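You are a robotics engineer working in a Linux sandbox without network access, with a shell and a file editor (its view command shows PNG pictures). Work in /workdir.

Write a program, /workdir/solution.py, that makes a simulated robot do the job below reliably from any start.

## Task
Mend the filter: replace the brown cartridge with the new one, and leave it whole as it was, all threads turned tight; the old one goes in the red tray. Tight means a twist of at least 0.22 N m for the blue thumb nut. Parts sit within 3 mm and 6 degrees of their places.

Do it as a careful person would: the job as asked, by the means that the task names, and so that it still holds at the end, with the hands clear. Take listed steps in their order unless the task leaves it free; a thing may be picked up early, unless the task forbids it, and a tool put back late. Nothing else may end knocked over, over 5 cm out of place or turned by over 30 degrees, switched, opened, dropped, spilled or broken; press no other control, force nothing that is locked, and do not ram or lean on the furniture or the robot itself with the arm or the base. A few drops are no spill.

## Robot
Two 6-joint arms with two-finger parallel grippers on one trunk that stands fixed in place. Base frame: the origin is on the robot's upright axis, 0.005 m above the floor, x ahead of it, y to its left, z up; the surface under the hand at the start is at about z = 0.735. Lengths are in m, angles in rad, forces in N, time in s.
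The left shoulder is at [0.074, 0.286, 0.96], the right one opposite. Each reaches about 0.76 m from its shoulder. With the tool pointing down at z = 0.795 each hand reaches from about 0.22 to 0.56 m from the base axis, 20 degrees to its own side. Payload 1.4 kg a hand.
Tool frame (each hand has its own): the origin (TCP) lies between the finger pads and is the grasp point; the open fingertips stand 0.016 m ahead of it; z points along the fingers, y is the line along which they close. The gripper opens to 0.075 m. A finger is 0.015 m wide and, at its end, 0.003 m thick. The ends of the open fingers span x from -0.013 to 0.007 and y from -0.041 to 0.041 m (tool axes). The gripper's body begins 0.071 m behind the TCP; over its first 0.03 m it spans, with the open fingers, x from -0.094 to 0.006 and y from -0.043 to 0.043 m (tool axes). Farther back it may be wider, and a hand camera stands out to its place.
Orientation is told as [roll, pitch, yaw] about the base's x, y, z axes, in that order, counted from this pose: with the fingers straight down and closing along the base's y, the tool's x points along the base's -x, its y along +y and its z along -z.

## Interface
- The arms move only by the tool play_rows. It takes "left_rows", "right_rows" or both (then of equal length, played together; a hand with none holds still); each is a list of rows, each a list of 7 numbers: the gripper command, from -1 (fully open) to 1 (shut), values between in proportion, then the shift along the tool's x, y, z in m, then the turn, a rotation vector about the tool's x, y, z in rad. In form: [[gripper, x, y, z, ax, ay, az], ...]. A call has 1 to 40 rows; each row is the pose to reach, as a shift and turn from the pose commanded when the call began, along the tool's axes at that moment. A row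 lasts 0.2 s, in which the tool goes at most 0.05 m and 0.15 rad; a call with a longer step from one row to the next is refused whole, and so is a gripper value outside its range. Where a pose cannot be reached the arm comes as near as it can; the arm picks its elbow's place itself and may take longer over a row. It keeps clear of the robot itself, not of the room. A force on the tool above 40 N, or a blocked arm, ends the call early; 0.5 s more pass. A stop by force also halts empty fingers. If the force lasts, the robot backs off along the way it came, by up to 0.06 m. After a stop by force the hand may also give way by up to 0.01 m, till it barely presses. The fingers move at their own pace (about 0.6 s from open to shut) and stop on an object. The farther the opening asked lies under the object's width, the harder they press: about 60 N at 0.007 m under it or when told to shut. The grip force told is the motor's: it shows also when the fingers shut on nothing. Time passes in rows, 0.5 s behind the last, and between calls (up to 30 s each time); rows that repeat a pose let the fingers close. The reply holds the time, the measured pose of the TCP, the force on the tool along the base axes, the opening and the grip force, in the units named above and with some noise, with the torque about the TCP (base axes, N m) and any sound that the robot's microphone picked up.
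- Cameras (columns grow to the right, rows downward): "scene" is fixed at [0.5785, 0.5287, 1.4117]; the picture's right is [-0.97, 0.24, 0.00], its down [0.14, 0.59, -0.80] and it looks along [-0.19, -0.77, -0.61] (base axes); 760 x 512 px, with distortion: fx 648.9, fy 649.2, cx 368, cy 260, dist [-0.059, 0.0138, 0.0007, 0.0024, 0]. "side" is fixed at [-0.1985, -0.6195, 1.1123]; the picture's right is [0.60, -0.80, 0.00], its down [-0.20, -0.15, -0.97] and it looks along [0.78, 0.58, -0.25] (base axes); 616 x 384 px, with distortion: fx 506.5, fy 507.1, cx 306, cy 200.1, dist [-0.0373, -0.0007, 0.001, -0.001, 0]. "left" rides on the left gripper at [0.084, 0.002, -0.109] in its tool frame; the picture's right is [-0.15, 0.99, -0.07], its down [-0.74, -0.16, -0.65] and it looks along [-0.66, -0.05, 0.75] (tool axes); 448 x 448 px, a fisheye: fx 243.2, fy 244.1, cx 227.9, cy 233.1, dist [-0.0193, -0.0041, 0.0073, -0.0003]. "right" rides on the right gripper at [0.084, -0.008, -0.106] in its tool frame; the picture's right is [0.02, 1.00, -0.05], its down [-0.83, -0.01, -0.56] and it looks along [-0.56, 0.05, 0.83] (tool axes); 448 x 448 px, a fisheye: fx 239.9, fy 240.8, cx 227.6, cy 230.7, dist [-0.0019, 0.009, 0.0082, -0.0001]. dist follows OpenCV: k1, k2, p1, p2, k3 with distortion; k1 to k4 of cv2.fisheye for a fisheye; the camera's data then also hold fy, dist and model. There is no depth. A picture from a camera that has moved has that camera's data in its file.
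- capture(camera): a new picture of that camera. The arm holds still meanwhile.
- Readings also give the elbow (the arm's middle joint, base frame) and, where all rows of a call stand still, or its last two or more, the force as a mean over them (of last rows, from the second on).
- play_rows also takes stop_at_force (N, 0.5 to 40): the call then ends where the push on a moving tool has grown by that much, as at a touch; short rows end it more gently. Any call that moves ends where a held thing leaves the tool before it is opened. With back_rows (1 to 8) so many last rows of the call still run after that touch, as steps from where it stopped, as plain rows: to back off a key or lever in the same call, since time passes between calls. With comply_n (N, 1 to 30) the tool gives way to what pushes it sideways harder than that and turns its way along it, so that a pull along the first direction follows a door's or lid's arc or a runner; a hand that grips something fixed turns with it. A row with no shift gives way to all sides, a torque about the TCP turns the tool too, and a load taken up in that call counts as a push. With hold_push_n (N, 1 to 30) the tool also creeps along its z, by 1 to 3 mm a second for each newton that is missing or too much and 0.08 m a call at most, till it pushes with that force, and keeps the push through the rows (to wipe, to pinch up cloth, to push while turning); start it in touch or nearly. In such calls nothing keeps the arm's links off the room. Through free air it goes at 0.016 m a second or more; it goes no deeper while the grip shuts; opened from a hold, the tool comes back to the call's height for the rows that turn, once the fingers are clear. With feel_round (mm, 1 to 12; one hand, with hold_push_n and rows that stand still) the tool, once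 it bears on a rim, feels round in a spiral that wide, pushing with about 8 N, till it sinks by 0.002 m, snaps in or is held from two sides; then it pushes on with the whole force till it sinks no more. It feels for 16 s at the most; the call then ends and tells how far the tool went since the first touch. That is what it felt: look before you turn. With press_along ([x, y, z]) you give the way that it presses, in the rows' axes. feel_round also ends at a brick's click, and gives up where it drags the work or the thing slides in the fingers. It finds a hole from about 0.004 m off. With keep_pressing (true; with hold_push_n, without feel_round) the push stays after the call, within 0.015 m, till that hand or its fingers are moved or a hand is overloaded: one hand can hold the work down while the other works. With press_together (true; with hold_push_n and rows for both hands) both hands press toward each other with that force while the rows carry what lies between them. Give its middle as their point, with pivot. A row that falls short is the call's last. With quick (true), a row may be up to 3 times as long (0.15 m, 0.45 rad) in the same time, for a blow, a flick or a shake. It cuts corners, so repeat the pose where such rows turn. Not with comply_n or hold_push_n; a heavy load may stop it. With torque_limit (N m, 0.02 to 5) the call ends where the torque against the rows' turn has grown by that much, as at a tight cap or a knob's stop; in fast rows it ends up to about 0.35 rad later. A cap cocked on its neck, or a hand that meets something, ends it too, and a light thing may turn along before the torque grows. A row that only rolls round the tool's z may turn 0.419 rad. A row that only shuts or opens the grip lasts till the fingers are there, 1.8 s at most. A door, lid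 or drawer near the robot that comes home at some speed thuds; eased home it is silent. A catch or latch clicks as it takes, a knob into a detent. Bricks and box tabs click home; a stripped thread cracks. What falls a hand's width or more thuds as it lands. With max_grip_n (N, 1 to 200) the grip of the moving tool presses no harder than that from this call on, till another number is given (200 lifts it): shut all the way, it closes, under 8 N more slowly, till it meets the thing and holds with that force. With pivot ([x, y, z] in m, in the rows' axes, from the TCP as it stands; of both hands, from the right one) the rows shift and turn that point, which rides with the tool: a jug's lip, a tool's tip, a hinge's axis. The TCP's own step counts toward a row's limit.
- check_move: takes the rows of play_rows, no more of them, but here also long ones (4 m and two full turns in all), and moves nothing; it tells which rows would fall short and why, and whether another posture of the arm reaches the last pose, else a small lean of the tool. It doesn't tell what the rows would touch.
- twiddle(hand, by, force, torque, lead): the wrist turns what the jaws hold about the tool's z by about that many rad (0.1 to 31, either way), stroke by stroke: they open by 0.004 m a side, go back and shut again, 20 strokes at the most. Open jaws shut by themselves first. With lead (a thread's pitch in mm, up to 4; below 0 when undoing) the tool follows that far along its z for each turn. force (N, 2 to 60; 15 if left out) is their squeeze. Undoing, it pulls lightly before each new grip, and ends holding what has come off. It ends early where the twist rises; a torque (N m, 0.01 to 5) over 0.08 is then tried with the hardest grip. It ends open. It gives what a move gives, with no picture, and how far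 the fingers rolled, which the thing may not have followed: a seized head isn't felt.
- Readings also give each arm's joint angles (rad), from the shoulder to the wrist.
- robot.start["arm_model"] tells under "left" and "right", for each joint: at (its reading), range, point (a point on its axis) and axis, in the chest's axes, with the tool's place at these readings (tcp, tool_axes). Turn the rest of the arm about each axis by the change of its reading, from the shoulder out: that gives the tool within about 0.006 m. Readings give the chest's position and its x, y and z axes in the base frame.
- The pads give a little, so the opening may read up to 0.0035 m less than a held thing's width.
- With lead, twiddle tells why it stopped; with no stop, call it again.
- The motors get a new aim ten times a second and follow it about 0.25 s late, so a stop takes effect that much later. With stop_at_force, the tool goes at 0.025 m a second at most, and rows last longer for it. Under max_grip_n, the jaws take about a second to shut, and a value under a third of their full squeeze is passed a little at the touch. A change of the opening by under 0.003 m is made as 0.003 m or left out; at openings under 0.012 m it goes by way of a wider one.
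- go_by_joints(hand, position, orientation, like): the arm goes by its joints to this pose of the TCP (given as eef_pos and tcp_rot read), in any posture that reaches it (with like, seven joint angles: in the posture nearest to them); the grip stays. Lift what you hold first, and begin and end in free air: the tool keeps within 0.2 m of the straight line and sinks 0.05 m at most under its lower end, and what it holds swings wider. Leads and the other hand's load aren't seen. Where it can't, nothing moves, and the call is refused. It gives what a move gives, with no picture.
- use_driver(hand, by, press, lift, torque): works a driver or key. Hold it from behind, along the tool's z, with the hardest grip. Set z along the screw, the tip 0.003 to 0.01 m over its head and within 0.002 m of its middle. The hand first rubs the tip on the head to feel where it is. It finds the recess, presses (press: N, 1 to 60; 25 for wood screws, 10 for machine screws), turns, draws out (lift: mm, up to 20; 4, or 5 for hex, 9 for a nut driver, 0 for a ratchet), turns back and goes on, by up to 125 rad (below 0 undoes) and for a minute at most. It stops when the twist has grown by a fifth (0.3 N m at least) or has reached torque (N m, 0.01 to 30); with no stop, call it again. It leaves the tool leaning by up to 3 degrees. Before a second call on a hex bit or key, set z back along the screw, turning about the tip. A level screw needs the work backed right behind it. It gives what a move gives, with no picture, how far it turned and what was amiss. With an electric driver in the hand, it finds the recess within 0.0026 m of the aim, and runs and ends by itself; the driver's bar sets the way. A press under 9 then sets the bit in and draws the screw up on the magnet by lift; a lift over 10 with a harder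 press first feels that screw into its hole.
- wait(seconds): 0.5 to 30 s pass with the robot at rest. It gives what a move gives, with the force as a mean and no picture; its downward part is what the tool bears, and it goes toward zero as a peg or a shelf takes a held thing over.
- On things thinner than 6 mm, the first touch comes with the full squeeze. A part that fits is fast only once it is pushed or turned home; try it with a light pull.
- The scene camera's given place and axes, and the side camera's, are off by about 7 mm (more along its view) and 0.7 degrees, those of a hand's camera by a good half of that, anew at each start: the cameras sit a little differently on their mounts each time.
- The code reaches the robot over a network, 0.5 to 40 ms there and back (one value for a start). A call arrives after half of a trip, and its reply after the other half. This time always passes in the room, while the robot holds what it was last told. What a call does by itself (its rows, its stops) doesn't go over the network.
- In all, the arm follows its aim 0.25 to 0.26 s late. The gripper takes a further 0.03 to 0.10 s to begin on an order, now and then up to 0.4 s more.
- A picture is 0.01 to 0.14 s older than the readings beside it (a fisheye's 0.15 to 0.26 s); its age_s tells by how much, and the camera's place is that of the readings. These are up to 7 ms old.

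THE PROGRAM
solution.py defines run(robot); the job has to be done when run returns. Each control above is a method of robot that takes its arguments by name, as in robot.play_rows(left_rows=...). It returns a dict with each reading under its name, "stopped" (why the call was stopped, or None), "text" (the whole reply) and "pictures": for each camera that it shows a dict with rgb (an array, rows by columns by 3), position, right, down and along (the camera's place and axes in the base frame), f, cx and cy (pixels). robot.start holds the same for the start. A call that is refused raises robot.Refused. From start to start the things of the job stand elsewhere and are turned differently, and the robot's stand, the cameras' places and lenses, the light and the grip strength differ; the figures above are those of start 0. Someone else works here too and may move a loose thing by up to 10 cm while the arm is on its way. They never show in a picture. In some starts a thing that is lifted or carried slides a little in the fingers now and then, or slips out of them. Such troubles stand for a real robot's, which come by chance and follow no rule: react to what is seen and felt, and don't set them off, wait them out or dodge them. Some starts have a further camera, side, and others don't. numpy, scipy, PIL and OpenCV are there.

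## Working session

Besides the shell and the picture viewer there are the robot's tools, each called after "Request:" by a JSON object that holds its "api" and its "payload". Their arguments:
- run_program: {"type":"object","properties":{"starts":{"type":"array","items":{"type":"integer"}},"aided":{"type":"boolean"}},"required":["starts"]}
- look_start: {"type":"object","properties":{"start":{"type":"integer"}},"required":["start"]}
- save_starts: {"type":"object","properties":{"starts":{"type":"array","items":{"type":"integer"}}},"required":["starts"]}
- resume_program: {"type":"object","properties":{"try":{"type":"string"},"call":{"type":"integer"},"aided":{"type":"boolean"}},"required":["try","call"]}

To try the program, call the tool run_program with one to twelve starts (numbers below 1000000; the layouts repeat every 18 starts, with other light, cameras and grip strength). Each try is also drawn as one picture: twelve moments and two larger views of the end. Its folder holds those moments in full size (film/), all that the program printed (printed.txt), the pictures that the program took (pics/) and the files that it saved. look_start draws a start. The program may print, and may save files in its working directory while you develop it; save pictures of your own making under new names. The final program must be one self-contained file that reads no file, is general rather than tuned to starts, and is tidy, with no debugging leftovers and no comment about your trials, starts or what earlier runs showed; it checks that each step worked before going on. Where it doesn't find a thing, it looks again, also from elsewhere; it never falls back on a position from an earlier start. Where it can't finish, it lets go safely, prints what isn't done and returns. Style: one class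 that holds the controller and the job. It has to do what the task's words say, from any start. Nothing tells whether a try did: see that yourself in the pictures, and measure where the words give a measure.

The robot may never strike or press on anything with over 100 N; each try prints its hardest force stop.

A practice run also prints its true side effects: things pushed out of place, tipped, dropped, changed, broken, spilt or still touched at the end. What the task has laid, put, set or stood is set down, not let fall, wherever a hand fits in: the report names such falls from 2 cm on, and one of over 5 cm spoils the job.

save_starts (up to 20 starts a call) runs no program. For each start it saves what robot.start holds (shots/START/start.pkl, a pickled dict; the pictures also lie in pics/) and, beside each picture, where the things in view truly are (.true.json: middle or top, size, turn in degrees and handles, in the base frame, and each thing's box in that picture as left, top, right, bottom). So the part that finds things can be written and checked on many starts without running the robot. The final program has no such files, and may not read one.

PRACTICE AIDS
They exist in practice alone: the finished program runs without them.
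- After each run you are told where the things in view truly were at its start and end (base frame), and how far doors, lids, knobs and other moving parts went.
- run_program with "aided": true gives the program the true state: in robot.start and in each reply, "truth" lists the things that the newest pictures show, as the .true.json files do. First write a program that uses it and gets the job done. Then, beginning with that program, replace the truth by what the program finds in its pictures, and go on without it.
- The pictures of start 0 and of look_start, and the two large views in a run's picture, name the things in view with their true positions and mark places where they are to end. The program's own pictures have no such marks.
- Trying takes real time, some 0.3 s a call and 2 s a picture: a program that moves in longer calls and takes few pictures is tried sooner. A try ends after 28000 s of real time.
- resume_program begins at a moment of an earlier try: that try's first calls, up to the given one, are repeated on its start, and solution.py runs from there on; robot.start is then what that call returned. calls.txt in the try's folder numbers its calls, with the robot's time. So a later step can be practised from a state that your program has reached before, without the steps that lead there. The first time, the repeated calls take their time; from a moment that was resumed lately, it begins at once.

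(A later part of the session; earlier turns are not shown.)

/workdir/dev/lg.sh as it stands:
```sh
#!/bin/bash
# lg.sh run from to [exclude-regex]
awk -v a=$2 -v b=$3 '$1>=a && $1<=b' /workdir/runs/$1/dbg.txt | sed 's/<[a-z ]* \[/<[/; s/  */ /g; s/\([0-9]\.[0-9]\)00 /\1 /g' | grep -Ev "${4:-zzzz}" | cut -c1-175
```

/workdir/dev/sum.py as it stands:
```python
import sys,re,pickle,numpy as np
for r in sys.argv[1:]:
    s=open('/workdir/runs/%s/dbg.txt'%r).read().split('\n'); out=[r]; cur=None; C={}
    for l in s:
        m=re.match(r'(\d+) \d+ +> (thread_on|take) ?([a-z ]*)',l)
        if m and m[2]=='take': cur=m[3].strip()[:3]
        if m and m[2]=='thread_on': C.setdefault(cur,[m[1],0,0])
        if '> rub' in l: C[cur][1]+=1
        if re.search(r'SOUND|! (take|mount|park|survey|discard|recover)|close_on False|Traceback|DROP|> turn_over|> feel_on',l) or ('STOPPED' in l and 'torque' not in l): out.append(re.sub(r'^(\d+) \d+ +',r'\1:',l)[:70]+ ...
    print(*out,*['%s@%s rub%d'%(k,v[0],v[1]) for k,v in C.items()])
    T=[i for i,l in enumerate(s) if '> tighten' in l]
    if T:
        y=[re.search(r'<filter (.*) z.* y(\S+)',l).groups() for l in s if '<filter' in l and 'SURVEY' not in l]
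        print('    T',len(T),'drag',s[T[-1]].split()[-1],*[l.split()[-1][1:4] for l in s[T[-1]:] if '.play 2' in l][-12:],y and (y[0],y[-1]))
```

Request:
{"api": "run_program", "payload": {"starts": [200,201,202,203,204,205,206,207,208,209,210,211]}}

```text
start 200: the program ran to its end; ended at 888 s after 787 calls; force stops 0; side effects: none; picture: runs/029_start200/film.png
truly, at the start (base frame, m): white filter base middle [0.452, 0.362, 0.808], turned -47.0 degrees; new cartridge middle [0.424, 0.575, 0.773], turned -60.0 degrees; orange pressure plate middle [0.435, 0.362, 0.849], turned -47.0 degrees; clear flask middle [0.435, 0.362, 0.81], turned -47.0 degrees; black sealing washer middle [0.435, 0.362, 0.869], turned -47.0 degrees; blue thumb nut middle [0.435, 0.362, 0.887], turned -47.0 degrees; brown cartridge middle [0.435, 0.362, 0.799], turned -47.0 degrees; scrap top [0.525, 0.159, 0.734], turned 41.0 degrees; binder clip middle [0.216, 0.202, 0.746], turned 158.0 degrees
truly, at the end (base frame, m): white filter base middle [0.449, 0.355, 0.808], turned -53.0 degrees; new cartridge middle [0.433, 0.356, 0.799], turned -93.0 degrees; orange pressure plate middle [0.433, 0.356, 0.849], turned -53.0 degrees; clear flask middle [0.433, 0.356, 0.81], turned -52.0 degrees; black sealing washer middle [0.433, 0.356, 0.869], turned -52.0 degrees; blue thumb nut middle [0.433, 0.357, 0.887], turned 85.0 degrees; brown cartridge middle [0.529, 0.155, 0.777], turned -124.0 degrees; scrap top [0.525, 0.158, 0.734], turned 41.0 degrees; binder clip middle [0.216, 0.202, 0.746], turned 158.0 degrees
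The filter is mended and the old cartridge is in the tray.

start 201: the program ran to its end; ended at 1038 s after 899 calls; force stops 0; side effects: none; picture: runs/029_start201/film.png
truly, at the start (base frame, m): white filter base middle [0.529, 0.294, 0.811], turned -131.0 degrees; new cartridge middle [0.508, 0.426, 0.776], turned -22.0 degrees; orange pressure plate middle [0.526, 0.311, 0.852], turned -131.0 degrees; clear flask middle [0.526, 0.311, 0.813], turned -131.0 degrees; black sealing washer middle [0.526, 0.311, 0.872], turned -131.0 degrees; blue thumb nut middle [0.526, 0.311, 0.89], turned -131.0 degrees; brown cartridge middle [0.526, 0.311, 0.802], turned -131.0 degrees; scrap top [0.525, -0.111, 0.737], turned -104.0 degrees; red tray middle [0.525, -0.111, 0.747], turned -104.0 degrees; binder clip middle [0.181, 0.247, 0.742], turned -72.0 degrees
truly, at the end (base frame, m): white filter base middle [0.528, 0.294, 0.811], turned -131.0 degrees; new cartridge middle [0.522, 0.315, 0.815], turned -76.0 degrees; orange pressure plate middle [0.381, 0.294, 0.741], turned -162.0 degrees; clear flask middle [0.522, 0.314, 0.822], turned -118.0 degrees; black sealing washer middle [0.402, 0.231, 0.738], turned -143.0 degrees; blue thumb nut middle [0.401, 0.388, 0.746], turned -45.0 degrees; brown cartridge middle [0.535, -0.122, 0.78], turned -145.0 degrees; scrap top [0.525, -0.111, 0.737], turned -104.0 degrees
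Trying again, because the flask does not sit down in its place.
Trying again, because the flask does not sit down in its place.
Trying again, because the flask could not be gripped.
Trying again, because the flask could not be gripped.
Trying again, because the flask could not be gripped.
Stopped, because the flask could not be gripped. Not done: fit the flask; fit the washer; fit the nut.

start 202: the program ran to its end; ended at 863 s after 769 calls; force stops 0; side effects: none; picture: runs/029_start202/film.png
truly, at the start (base frame, m): white filter base middle [0.461, 0.221, 0.817], turned 16.0 degrees; new cartridge middle [0.535, 0.464, 0.782], turned -100.0 degrees; orange pressure plate middle [0.454, 0.206, 0.858], turned 16.0 degrees; clear flask middle [0.454, 0.206, 0.819], turned 16.0 degrees; black sealing washer middle [0.454, 0.206, 0.878], turned 16.0 degrees; blue thumb nut middle [0.454, 0.206, 0.897], turned 154.0 degrees; brown cartridge middle [0.454, 0.206, 0.808], turned 16.0 degrees; scrap top [0.514, -0.124, 0.743], turned -83.0 degrees; red tray middle [0.514, -0.124, 0.753], turned -83.0 degrees; binder clip middle [0.169, 0.195, 0.748], turned -60.0 degrees; leaflet middle [0.71, 0.196, 0.872], turned -84.0 degrees
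truly, at the end (base frame, m): white filter base middle [0.457, 0.214, 0.817], turned 6.0 degrees; new cartridge middle [0.448, 0.201, 0.808], turned -143.0 degrees; orange pressure plate middle [0.448, 0.201, 0.858], turned 3.0 degrees; clear flask middle [0.448, 0.2, 0.819], turned 4.0 degrees; black sealing washer middle [0.448, 0.2, 0.878], turned 4.0 degrees; blue thumb nut middle [0.448, 0.201, 0.896], turned 117.0 degrees; brown cartridge middle [0.527, -0.139, 0.786], turned -14.0 degrees; scrap top [0.514, -0.124, 0.743], turned -83.0 degrees
The filter is mended and the old cartridge is in the tray.

start 203: the program ran to its end; ended at 1091 s after 1027 calls; force stops 0; side effects: none; picture: runs/029_start203/film.png
truly, at the start (base frame, m): white filter base middle [0.571, 0.256, 0.815], turned -57.0 degrees; new cartridge middle [0.526, 0.53, 0.78], turned 145.0 degrees; orange pressure plate middle [0.555, 0.258, 0.856], turned -57.0 degrees; clear flask middle [0.555, 0.258, 0.817], turned -57.0 degrees; black sealing washer middle [0.555, 0.258, 0.876], turned -57.0 degrees; blue thumb nut middle [0.555, 0.258, 0.896], turned -116.0 degrees; brown cartridge middle [0.555, 0.258, 0.806], turned -57.0 degrees; scrap top [0.518, 0.052, 0.741], turned 75.0 degrees; binder clip middle [0.262, 0.211, 0.746], turned -93.0 degrees; red tray middle [0.518, 0.052, 0.751], turned 75.0 degrees
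truly, at the end (base frame, m): white filter base middle [0.571, 0.255, 0.815], turned -56.0 degrees; new cartridge middle [0.554, 0.257, 0.806], turned 113.0 degrees; orange pressure plate middle [0.554, 0.257, 0.856], turned -60.0 degrees; clear flask middle [0.555, 0.257, 0.817], turned -56.0 degrees; black sealing washer middle [0.554, 0.257, 0.876], turned -54.0 degrees; blue thumb nut middle [0.554, 0.257, 0.894], turned -29.0 degrees; brown cartridge middle [0.519, 0.049, 0.784], turned -59.0 degrees; scrap top [0.518, 0.052, 0.741], turned 75.0 degrees; binder clip middle [0.262, 0.211, 0.746], turned -93.0 degrees
The filter is mended and the old cartridge is in the tray.

start 204: the program ran to its end; ended at 988 s after 855 calls; force stops 0; side effects: none; picture: runs/029_start204/film.png
truly, at the start (base frame, m): white filter base middle [0.412, 0.098, 0.81], turned -104.0 degrees; new cartridge middle [0.563, 0.327, 0.775], turned 98.0 degrees; orange pressure plate middle [0.403, 0.112, 0.851], turned -104.0 degrees; clear flask middle [0.403, 0.112, 0.812], turned -104.0 degrees; black sealing washer middle [0.403, 0.112, 0.871], turned -104.0 degrees; blue thumb nut middle [0.403, 0.112, 0.889], turned -104.0 degrees; brown cartridge middle [0.403, 0.112, 0.801], turned -104.0 degrees; scrap top [0.48, -0.12, 0.736], turned -90.0 degrees; binder clip middle [0.272, 0.281, 0.741], turned -72.0 degrees; red tray middle [0.48, -0.12, 0.746], turned -90.0 degrees
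truly, at the end (base frame, m): white filter base middle [0.408, 0.096, 0.81], turned -107.0 degrees; new cartridge middle [0.4, 0.11, 0.801], turned 53.0 degrees; orange pressure plate middle [0.4, 0.111, 0.851], turned -105.0 degrees; clear flask middle [0.4, 0.111, 0.812], turned -107.0 degrees; black sealing washer middle [0.4, 0.111, 0.871], turned -105.0 degrees; blue thumb nut middle [0.4, 0.111, 0.889], turned 48.0 degrees; brown cartridge middle [0.483, -0.12, 0.779], turned -149.0 degrees; scrap top [0.48, -0.12, 0.736], turned -90.0 degrees; binder clip middle [0.272, 0.281, 0.741], turned -72.0 degrees
Trying again, because the nut has slid in the fingers.
The filter is mended and the old cartridge is in the tray.

start 205: the program ran to its end; ended at 945 s after 828 calls; force stops 0; side effects: none; picture: runs/029_start205/film.png
truly, at the start (base frame, m): white filter base middle [0.522, 0.332, 0.808], turned -115.0 degrees; new cartridge middle [0.349, 0.531, 0.773], turned 56.0 degrees; orange pressure plate middle [0.515, 0.347, 0.849], turned -115.0 degrees; clear flask middle [0.515, 0.347, 0.81], turned -115.0 degrees; black sealing washer middle [0.515, 0.347, 0.869], turned -115.0 degrees; blue thumb nut middle [0.515, 0.347, 0.887], turned -115.0 degrees; brown cartridge middle [0.515, 0.347, 0.799], turned -115.0 degrees; scrap top [0.506, -0.071, 0.734], turned -76.0 degrees; red tray middle [0.506, -0.071, 0.744], turned -76.0 degrees; binder clip middle [0.163, 0.195, 0.739], turned -15.0 degrees
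truly, at the end (base frame, m): white filter base middle [0.518, 0.326, 0.808], turned -120.0 degrees; new cartridge middle [0.514, 0.342, 0.799], turned -32.0 degrees; orange pressure plate middle [0.513, 0.342, 0.849], turned -120.0 degrees; clear flask middle [0.514, 0.342, 0.81], turned -106.0 degrees; black sealing washer middle [0.513, 0.342, 0.869], turned -119.0 degrees; blue thumb nut middle [0.513, 0.342, 0.887], turned 19.0 degrees; brown cartridge middle [0.514, -0.077, 0.777], turned -131.0 degrees; scrap top [0.506, -0.071, 0.734], turned -76.0 degrees
The filter is mended and the old cartridge is in the tray.

start 206: the program ran to its end; ended at 866 s after 768 calls; force stops 0; side effects: none; picture: runs/029_start206/film.png
truly, at the start (base frame, m): white filter base middle [0.436, 0.29, 0.823], turned -137.0 degrees; new cartridge middle [0.696, 0.281, 0.788], turned 141.0 degrees; orange pressure plate middle [0.435, 0.307, 0.864], turned -137.0 degrees; clear flask middle [0.435, 0.307, 0.825], turned -137.0 degrees; black sealing washer middle [0.435, 0.307, 0.884], turned -137.0 degrees; blue thumb nut middle [0.435, 0.307, 0.903], turned -115.0 degrees; brown cartridge middle [0.435, 0.307, 0.814], turned -137.0 degrees; scrap top [0.502, -0.007, 0.749], turned -137.0 degrees; binder clip middle [0.233, 0.182, 0.754], turned -108.0 degrees; red tray middle [0.502, -0.007, 0.759], turned -137.0 degrees
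truly, at the end (base frame, m): white filter base middle [0.436, 0.29, 0.823], turned -137.0 degrees; new cartridge middle [0.436, 0.307, 0.814], turned -166.0 degrees; orange pressure plate middle [0.435, 0.307, 0.864], turned -145.0 degrees; clear flask middle [0.436, 0.307, 0.825], turned -139.0 degrees; black sealing washer middle [0.435, 0.307, 0.884], turned -144.0 degrees; blue thumb nut middle [0.435, 0.307, 0.902], turned -175.0 degrees; brown cartridge middle [0.511, -0.012, 0.792], turned -112.0 degrees; scrap top [0.502, -0.007, 0.749], turned -137.0 degrees
The filter is mended and the old cartridge is in the tray.

start 207: the program ran to its end; ended at 949 s after 834 calls; force stops 0; side effects: none; picture: runs/029_start207/film.png
truly, at the start (base frame, m): white filter base middle [0.464, 0.116, 0.819], turned -117.0 degrees; new cartridge middle [0.589, 0.208, 0.784], turned 155.0 degrees; orange pressure plate middle [0.458, 0.131, 0.861], turned -117.0 degrees; clear flask middle [0.458, 0.131, 0.822], turned -117.0 degrees; black sealing washer middle [0.458, 0.131, 0.881], turned -117.0 degrees; blue thumb nut middle [0.458, 0.131, 0.899], turned -117.0 degrees; brown cartridge middle [0.458, 0.131, 0.81], turned -117.0 degrees; scrap top [0.554, -0.248, 0.746], turned -110.0 degrees; binder clip middle [0.308, 0.078, 0.75], turned -43.0 degrees; red tray middle [0.554, -0.248, 0.756], turned -110.0 degrees
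truly, at the end (base frame, m): white filter base middle [0.459, 0.113, 0.819], turned -122.0 degrees; new cartridge middle [0.455, 0.128, 0.81], turned 118.0 degrees; orange pressure plate middle [0.455, 0.129, 0.861], turned -121.0 degrees; clear flask middle [0.455, 0.128, 0.822], turned -117.0 degrees; black sealing washer middle [0.454, 0.129, 0.881], turned -121.0 degrees; blue thumb nut middle [0.455, 0.128, 0.899], turned -124.0 degrees; brown cartridge middle [0.555, -0.248, 0.788], turned 180.0 degrees; scrap top [0.554, -0.248, 0.746], turned -110.0 degrees
The filter is mended and the old cartridge is in the tray.

start 208: the program ran to its end; ended at 819 s after 711 calls; force stops 0; side effects: none; picture: runs/029_start208/film.png
truly, at the start (base frame, m): white filter base middle [0.439, 0.211, 0.813], turned -87.0 degrees; new cartridge middle [0.479, 0.42, 0.778], turned 97.0 degrees; orange pressure plate middle [0.426, 0.221, 0.855], turned -87.0 degrees; clear flask middle [0.426, 0.221, 0.816], turned -87.0 degrees; black sealing washer middle [0.426, 0.221, 0.875], turned -87.0 degrees; blue thumb nut middle [0.426, 0.221, 0.895], turned -144.0 degrees; brown cartridge middle [0.426, 0.221, 0.804], turned -87.0 degrees; scrap top [0.485, -0.154, 0.74], turned -92.0 degrees; red tray middle [0.485, -0.154, 0.75], turned -92.0 degrees; binder clip middle [0.194, 0.102, 0.744], turned -110.0 degrees
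truly, at the end (base frame, m): white filter base middle [0.439, 0.211, 0.813], turned -87.0 degrees; new cartridge middle [0.426, 0.221, 0.804], turned 47.0 degrees; orange pressure plate middle [0.425, 0.221, 0.855], turned -85.0 degrees; clear flask middle [0.426, 0.221, 0.816], turned -90.0 degrees; black sealing washer middle [0.426, 0.221, 0.875], turned -86.0 degrees; blue thumb nut middle [0.426, 0.221, 0.893], turned 6.0 degrees; brown cartridge middle [0.495, -0.17, 0.782], turned -122.0 degrees; scrap top [0.485, -0.154, 0.74], turned -92.0 degrees
The filter is mended and the old cartridge is in the tray.

start 209: the program ran to its end; ended at 977 s after 883 calls; force stops 0; side effects: none; picture: runs/029_start209/film.png
truly, at the start (base frame, m): white filter base middle [0.509, 0.174, 0.823], turned -157.0 degrees; new cartridge middle [0.348, 0.213, 0.788], turned -118.0 degrees; orange pressure plate middle [0.514, 0.19, 0.864], turned -157.0 degrees; clear flask middle [0.514, 0.19, 0.825], turned -157.0 degrees; black sealing washer middle [0.514, 0.19, 0.884], turned -157.0 degrees; blue thumb nut middle [0.514, 0.19, 0.904], turned 94.0 degrees; brown cartridge middle [0.514, 0.19, 0.814], turned -157.0 degrees; scrap top [0.553, -0.051, 0.749], turned -88.0 degrees; binder clip middle [0.275, 0.283, 0.754], turned -79.0 degrees; red tray middle [0.553, -0.051, 0.759], turned -88.0 degrees
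truly, at the end (base frame, m): white filter base middle [0.509, 0.175, 0.823], turned -158.0 degrees; new cartridge middle [0.515, 0.19, 0.814], turned -131.0 degrees; orange pressure plate middle [0.514, 0.191, 0.864], turned -158.0 degrees; clear flask middle [0.514, 0.191, 0.825], turned 101.0 degrees; black sealing washer middle [0.515, 0.191, 0.884], turned -158.0 degrees; blue thumb nut middle [0.514, 0.19, 0.902], turned -141.0 degrees; brown cartridge middle [0.565, -0.06, 0.792], turned -128.0 degrees; scrap top [0.553, -0.051, 0.749], turned -88.0 degrees; binder clip middle [0.275, 0.283, 0.754], turned -79.0 degrees
Trying again, because the new cartridge slipped out of the fingers.
The filter is mended and the old cartridge is in the tray.

start 210: the program ran to its end; ended at 867 s after 773 calls; force stops 0; side effects: none; picture: runs/029_start210/film.png
truly, at the start (base frame, m): white filter base middle [0.468, 0.324, 0.814], turned -120.0 degrees; new cartridge middle [0.562, 0.144, 0.779], turned 72.0 degrees; orange pressure plate middle [0.462, 0.34, 0.855], turned -120.0 degrees; clear flask middle [0.462, 0.34, 0.816], turned -120.0 degrees; black sealing washer middle [0.462, 0.34, 0.875], turned -120.0 degrees; blue thumb nut middle [0.462, 0.34, 0.894], turned 71.0 degrees; brown cartridge middle [0.462, 0.34, 0.805], turned -120.0 degrees; scrap top [0.466, -0.189, 0.74], turned -77.0 degrees; red tray middle [0.466, -0.189, 0.75], turned -77.0 degrees
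truly, at the end (base frame, m): white filter base middle [0.465, 0.321, 0.814], turned -123.0 degrees; new cartridge middle [0.461, 0.337, 0.805], turned 32.0 degrees; orange pressure plate middle [0.46, 0.338, 0.855], turned -122.0 degrees; clear flask middle [0.461, 0.337, 0.816], turned -124.0 degrees; black sealing washer middle [0.461, 0.338, 0.875], turned -126.0 degrees; blue thumb nut middle [0.461, 0.337, 0.893], turned 23.0 degrees; brown cartridge middle [0.477, -0.209, 0.783], turned -157.0 degrees; scrap top [0.466, -0.189, 0.74], turned -77.0 degrees
The filter is mended and the old cartridge is in the tray.

start 211: the program ran to its end; ended at 934 s after 816 calls; force stops 0; side effects: none; picture: runs/029_start211/film.png
truly, at the start (base frame, m): white filter base middle [0.49, 0.226, 0.809], turned -23.0 degrees; new cartridge middle [0.501, 0.426, 0.774], turned 177.0 degrees; orange pressure plate middle [0.475, 0.219, 0.85], turned -23.0 degrees; clear flask middle [0.475, 0.219, 0.811], turned -23.0 degrees; black sealing washer middle [0.475, 0.219, 0.87], turned -23.0 degrees; blue thumb nut middle [0.475, 0.219, 0.888], turned 124.0 degrees; brown cartridge middle [0.475, 0.219, 0.8], turned -23.0 degrees; scrap top [0.489, -0.186, 0.735], turned -107.0 degrees; binder clip middle [0.258, 0.129, 0.74], turned -40.0 degrees; red tray middle [0.489, -0.186, 0.745], turned -107.0 degrees
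truly, at the end (base frame, m): white filter base middle [0.49, 0.226, 0.809], turned -23.0 degrees; new cartridge middle [0.476, 0.219, 0.8], turned 169.0 degrees; orange pressure plate middle [0.476, 0.218, 0.85], turned -19.0 degrees; clear flask middle [0.476, 0.219, 0.811], turned -25.0 degrees; black sealing washer middle [0.476, 0.219, 0.87], turned -12.0 degrees; blue thumb nut middle [0.475, 0.219, 0.888], turned 4.0 degrees; brown cartridge middle [0.507, -0.206, 0.778], turned -60.0 degrees; scrap top [0.489, -0.186, 0.735], turned -107.0 degrees
The filter is mended and the old cartridge is in the tray.
```

```bash
cd /workdir && python3 dev/sum.py 029_start{200..211} 2>&1 | cut -c1-700; grep -nE "> (shift|mount|take|recover|thread_on|feel_on|lift|rub|let_go)|! " runs/029_start201/dbg.txt | sed 's/  */ /g' | awk -F: '{print $2}' | awk '$1>330' | head -90
```

```text
029_start200 511:> feel_on_rod flask(fla); new@354 rub0 pla@408 rub0 fla@469 rub0 was@562 rub0 nut@614 rub0
    T 1 drag 2.500 .20 .23 .24 .22 .26 .35 .27 .26 .36 .40 .39 .01 []
029_start201 552:> feel_on_rod flask(fla); 583:! mount RuntimeError('the flask does not sit down in its place')(fla); 643:SOUND heard thud(fla); 739:> feel_on_rod flask(fla); 786:! mount RuntimeError('the flask does not sit down in its place')(fla); 795:< close_on False(fla); 801:< close_on False(fla); 807:< close_on False(fla); 813:< close_on False(fla); 813:! take RuntimeError('the flask could not be gripped')(fla); 823:< close_on False(fla); 829:< close_on False(fla); 835:< close_on False(fla); 843:< close_on False(fla); 843:! take RuntimeError('the flask could not be gripped')(fla); 853:< close_on False(fla); 859:< close_on False(fla); 865:< close_on False(fla); 871:< close_on False(fla)
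029_start202 479:> feel_on_rod flask(fla); new@318 rub0 pla@372 rub0 fla@434 rub0 was@534 rub0 nut@585 rub0
    T 2 drag 3.000 .12 .29 .36 .42 .49 .51 0.0 []
029_start203 569:> feel_on_rod flask(fla); new@388 rub0 pla@450 rub0 fla@517 rub1 was@622 rub1 nut@681 rub3
    T 2 drag 3.000 .17 .25 .25 .40 .36 .41 .43 .48 .02 []
029_start204 548:> feel_on_rod flask(fla); 652:! mount RuntimeError('the nut has slid in the fingers')(nut); new@391 rub0 pla@439 rub0 fla@503 rub0 was@595 rub0 nut@646 rub0
    T 1 drag 2.500 .35 .31 .29 .36 .31 .32 .34 .38 .48 .41 .46 0.0 []
029_start205 521:> feel_on_rod flask(fla); new@357 rub0 pla@412 rub1 fla@480 rub0 was@568 rub0 nut@620 rub2
    T 2 drag 3.000 .19 .31 .36 .38 .42 .43 .43 .46 0.0 []
029_start206 491:> feel_on_rod flask(fla); 575:< close_on False(nut); new@331 rub0 pla@389 rub0 fla@445 rub0 was@539 rub0 nut@593 rub0
    T 2 drag 3.000 .20 .29 .35 .34 .34 .42 .37 .37 .38 .35 0.0 []
029_start207 565:> feel_on_rod flask(fla); new@391 rub0 pla@447 rub1 fla@520 rub0 was@622 rub0 nut@669 rub0
    T 1 drag 2.500 .21 .20 .27 .29 .31 .22 .29 .38 .45 .46 .39 .01 []
029_start208 460:> feel_on_rod flask(fla); new@312 rub0 pla@360 rub0 fla@420 rub0 was@505 rub0 nut@551 rub0
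    T 1 drag 2.500 .31 .27 .29 .32 .36 .27 .42 .36 .45 .47 .49 0.0 []
029_start209 343:STOPPED stopped in row 5 (left hand): the held thing left the tool(new); 344:! take RuntimeError('the new cartridge slipped out of the fingers'(new); 535:> feel_on_rod flask(fla); new@370 rub0 pla@429 rub0 fla@494 rub0 was@588 rub0 nut@639 rub1
    T 1 drag 2.500 .25 .26 .39 .34 .33 .35 .32 .44 .52 .42 .00 0.0 []
029_start210 500:> feel_on_rod flask(fla); new@339 rub0 pla@392 rub0 fla@457 rub0 was@549 rub0 nut@603 rub0
    T 1 drag 2.500 .25 .28 .28 .27 .27 .25 .28 .30 .39 .46 .39 .02 []
029_start211 390:< close_on False(pla); 511:> feel_on_rod flask(fla); new@345 rub0 pla@404 rub0 fla@466 rub0 was@558 rub1 nut@614 rub0
    T 1 drag 2.500 .38 .31 .36 .35 .37 .51 .36 .43 .41 .39 0.0 .01 []
331 393 > shift new cartridge . [530.8 314.9 752.2]
331 393 > take new cartridge [530.8 314.9 752.2]
347 410 > lift
350 414 > mount
350 414 > thread_on -0.841 0.026
388 446 > let_go
392 451 > shift plate . [532.7 313.3 834.6]
392 451 > take plate [532.7 313.3 834.6]
407 468 > lift
410 471 > mount
410 471 > thread_on 0.028 0.111
437 492 > rub [533.1 316.1 858.4] M 0.003
455 510 > let_go
459 515 > shift flask . [532.4 315.3 747.5]
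459 515 > take flask [532.4 315.3 747.5]
476 534 > lift
479 537 > mount
479 537 > thread_on -0.666 0.026
506 560 > rub [526.6 319.4 845.3] M 0.003
511 569 > rub [526.3 319.6 845.9] M 0.004
516 577 > lift
549 609 > let_go
552 613 > feel_on_rod flask
583 637 ! mount RuntimeError('the flask does not sit down in its place')
583 637 > recover flask
585 640 > take flask [532.4 315.3 747.5]
601 654 > lift
604 660 > mount
604 660 > thread_on -0.673 0.026
628 679 > rub [526.6 319.5 845.0] M 0.003
636 690 > rub [526.2 319.7 845.2] M 0.004
641 698 > lift
676 730 > rub [528.2 316.5 844.5] M 0.003
682 739 > rub [528.2 316.5 844.5] M 0.004
688 748 > lift
720 777 > rub [526.9 317.7 844.8] M 0.003
730 789 > rub [526.9 317.7 844.8] M 0.004
736 798 > let_go
739 802 > feel_on_rod flask
786 865 ! mount RuntimeError('the flask does not sit down in its place')
786 865 > recover flask
788 868 > take flask [532.4 315.3 747.5]
813 904 ! take RuntimeError('the flask could not be gripped')
813 904 > recover flask
815 907 > take flask [532.4 315.3 747.5]
843 950 ! take RuntimeError('the flask could not be gripped')
843 950 > recover flask
845 953 > take flask [532.4 315.3 747.5]
871 993 ! take RuntimeError('the flask could not be gripped')
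871 993 > recover flask
873 996 > take flask [532.4 315.3 747.5]
897 1033 ! take RuntimeError('the flask could not be gripped')
897 1033 ! shift RuntimeError('the flask could not be gripped')
```

View /workdir/runs/029_start201/film.png

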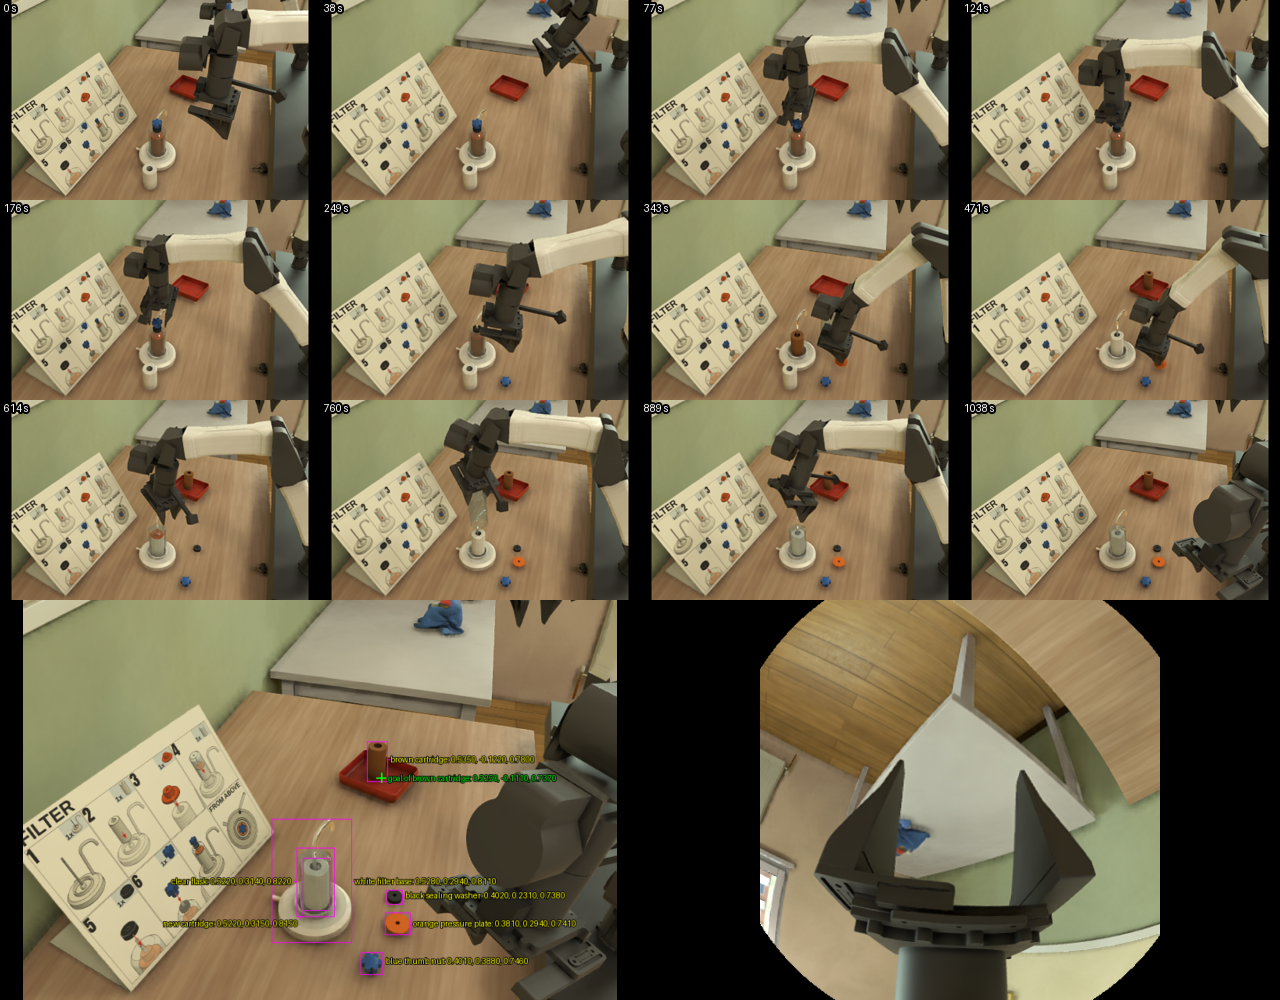

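```bash
cd /workdir && dev/lg.sh 029_start201 350 392 'spot filter|set_jaws|best_grip' | cut -c1-140; grep -E "bias|SURVEY" runs/029_start201/dbg.txt | cut -c1-250
```

```text
350 414 watch new cartridge [26.2 0.6 70.2] lean 23.835 
350 414 > mount
350 414 > thread_on -0.841 0.026
351 417 .play 13 [501.7 428.4 1008.3] w 40.7 F [-2.1, -0.5, -1.7] Mz 0.020
352 420 .play 15 [527.8 318.0 1007.6] w 40.7 F [-1.3, -0.3, -1.4] Mz 0.030
353 422 .play 4 [528.3 317.9 972.8] w 40.7 F [4.0, 1.7, 1.3] Mz 0.040
354 422 watch new cartridge [26.1 0.4 70.1] lean 23.660 
354 422 over_rod 0.171 err [-3.1 3.9 4.6] foot [-3.9 3.3 175.6] 
355 423 .play 4 [531.1 313.9 969.1] w 40.7 F [2.9, 0.8, 0.2] Mz -0.040
356 423 watch new cartridge [26.2 0.4 70.2] lean 23.757 
356 423 over_rod 0.171 err [0.1 0.1 0.7] foot [0.3 -0.5 171.8] 
357 423 over_rod 0.125 err [0.2 -0.3 46.6] foot [0.4 -0.6 171.6] 
358 426 .play 7 [530.7 312.9 924.0] w 40.7 F [2.9, 1.4, 0.4] Mz -0.020
359 426 over_rod 0.125 err [0.4 -1.3 0.8] foot [1.8 -1.6 125.8] 
360 426 over_rod 0.080 err [0.8 -1.6 45.8] foot [1.9 -1.7 125.8] 
361 428 .play 7 [529.7 314.6 883.3] w 40.7 F [0.9, 0.2, 0.4] Mz 0.030
362 428 over_rod 0.080 err [1.5 -1.9 5.2] foot [3.0 -1.9 85.3] 
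363 429 .play 4 [528.7 315.1 881.6] w 40.7 F [-0.5, -0.6, -0.6] Mz 0.000
364 429 over_rod 0.052 err [0.2 -1.9 31.1] foot [1.1 -1.8 83.2] 
365 431 .play 6 [528.3 316.2 854.2] w 40.7 F [-2.0, -0.6, -0.1] Mz 0.000
366 431 over_rod 0.052 err [0.4 -0.9 3.4] foot [1.4 -0.7 55.4] 
367 432 .play 4 [528.3 316.2 855.5] w 40.7 F [-3.2, -0.1, -0.4] Mz 0.000
368 432 over_rod 0.052 err [0.5 -0.6 4.7] foot [1.3 -0.4 56.7] 
369 433 .play 4 [530.1 316.3 855.7] w 40.7 F [0.0, -0.3, -0.5] Mz -0.030
369 433 > lower [527.8 316.7 855.7] M 0.035
370 434 .play 1 [529.1 316.2 855.4] miss [1.3 -0.6 1.7] [0.1 -0.8 0.1] w 40.7 F [-0.9, -0.6, -0.2] Mz 0.010
371 435 .play 1 [528.9 316.9 855.1] miss [1.1 0.1 3.5] [0.2 -0.7 0.2] w 40.7 F [0.1, -0.3, -0.3] Mz -0.040
372 436 .play 1 [527.3 316.5 853.3] miss [-0.5 -0.3 3.7] [0.1 -0.4 0.2] w 40.7 F [-2.8, -1.2, 0.2] Mz 0.000
373 436 .play 1 [527.3 316.3 852.4] miss [-0.6 -0.5 4.8] [0.1 -0.4 0.2] w 40.7 F [-1.5, -0.1, 0.2] Mz 0.000
374 437 .play 1 [526.3 315.9 851.0] miss [-1.5 -0.9 5.4] [0.2 -0.3 0.2] w 40.7 F [-0.7, 0.9, 0.4] Mz -0.010
375 438 .play 1 [525.7 316.6 847.4] miss [-2.2 -0.2 3.8] [0.0 0.1 0.2] w 40.7 F [0.3, 0.0, -0.4] Mz 0.010
376 438 .play 1 [528.0 316.4 845.7] miss [0.2 -0.3 4.0] [0.0 -0.5 0.2] w 40.7 F [-2.4, -0.4, -0.1] Mz 0.010
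377 439 .play 1 [529.0 317.5 845.7] miss [1.2 0.7 6.0] [0.1 -0.8 0.3] w 40.7 F [-1.6, -0.3, 0.8] Mz -0.010
378 440 .play 1 [527.9 316.9 843.3] miss [0.0 0.2 5.6] [0.1 -0.6 0.2] w 40.7 F [-0.3, 0.9, -0.2] Mz -0.010
379 440 .play 1 [528.0 316.8 842.9] miss [0.1 0.1 7.2] [0.1 -0.6 0.2] w 40.7 F [0.3, 0.8, 0.7] Mz 0.010
380 441 .play 1 [527.6 317.0 840.7] miss [-0.2 0.3 7.0] [0.1 -0.6 0.2] w 40.7 F [-0.3, -0.6, 0.3] Mz 0.000
381 442 .play 1 [527.7 316.9 838.4] miss [-0.2 0.2 6.8] [0.1 -0.7 0.3] w 40.7 F [-0.2, -0.8, 0.4] Mz 0.000
382 443 .play 1 [527.2 316.4 835.4] miss [-0.6 -0.3 5.7] [0.0 -0.5 0.1] w 40.7 F [-2.3, -0.5, 0.4] Mz 0.000
383 443 .play 1 [526.8 316.7 834.0] miss [-1.0 -0.0 6.4] [0.0 -0.5 0.1] w 40.7 F [-0.5, -0.3, 0.6] Mz 0.000
384 444 .play 1 [526.9 316.5 830.8] miss [-0.9 -0.2 5.1] [0.0 -0.3 0.2] w 40.7 F [-0.8, -0.1, -0.1] Mz 0.020
385 445 .play 1 [526.1 316.6 826.6] miss [-1.8 -0.1 2.9] [-0.0 0.2 0.2] w 40.7 F [-1.5, 0.4, 0.6] Mz 0.010
386 445 .play 1 [527.3 317.2 826.6] miss [-0.6 0.5 4.9] [0.0 -0.1 0.2] w 40.7 F [-1.4, -0.8, 0.9] Mz -0.010
387 446 .play 1 [527.3 317.2 826.5] miss [-0.6 0.5 6.8] [0.0 -0.1 0.2] w 40.7 F [-2.3, 0.0, 0.5] Mz -0.020
387 446 < lower True
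388 446 over_rod 0.026 err [-0.0 0.5 1.1] foot [0.2 0.5 27.1] 
388 446 > let_go
389 447 .play 1 [527.3 316.9 827.0] miss [0.0 -0.3 0.5] [-0.0 -0.0 0.0] w 40.7 F [1.4, -0.4, 0.2] Mz 0.020
390 448 .play 2 [528.0 316.9 826.1] w 60.7 F [1.8, 0.9, 0.3] Mz -0.030
391 451 .play 12 [528.2 316.9 924.7] w 60.7 F [-0.2, 0.3, -0.9] Mz 0.040
392 451 sight new cartridge p=[532.5 313.9 750.1] q=0.821 r=0.001 tilt[-0.1 0.0] 
392 451 > shift plate . [532.7 313.3 834.6]
392 451 > take plate [532.7 313.3 834.6]
18 28   bias [-0.1 0.4 0.9 -1.7 1.0 -2.4] cam [87.9 9.9 -106.7]
24 38  SURVEY left spout 274.000 filter [533.5 313.9 721.9]  new cartridge [515.1 434.6 721.0]  tray [529.8 -115.2 721.9] 
```

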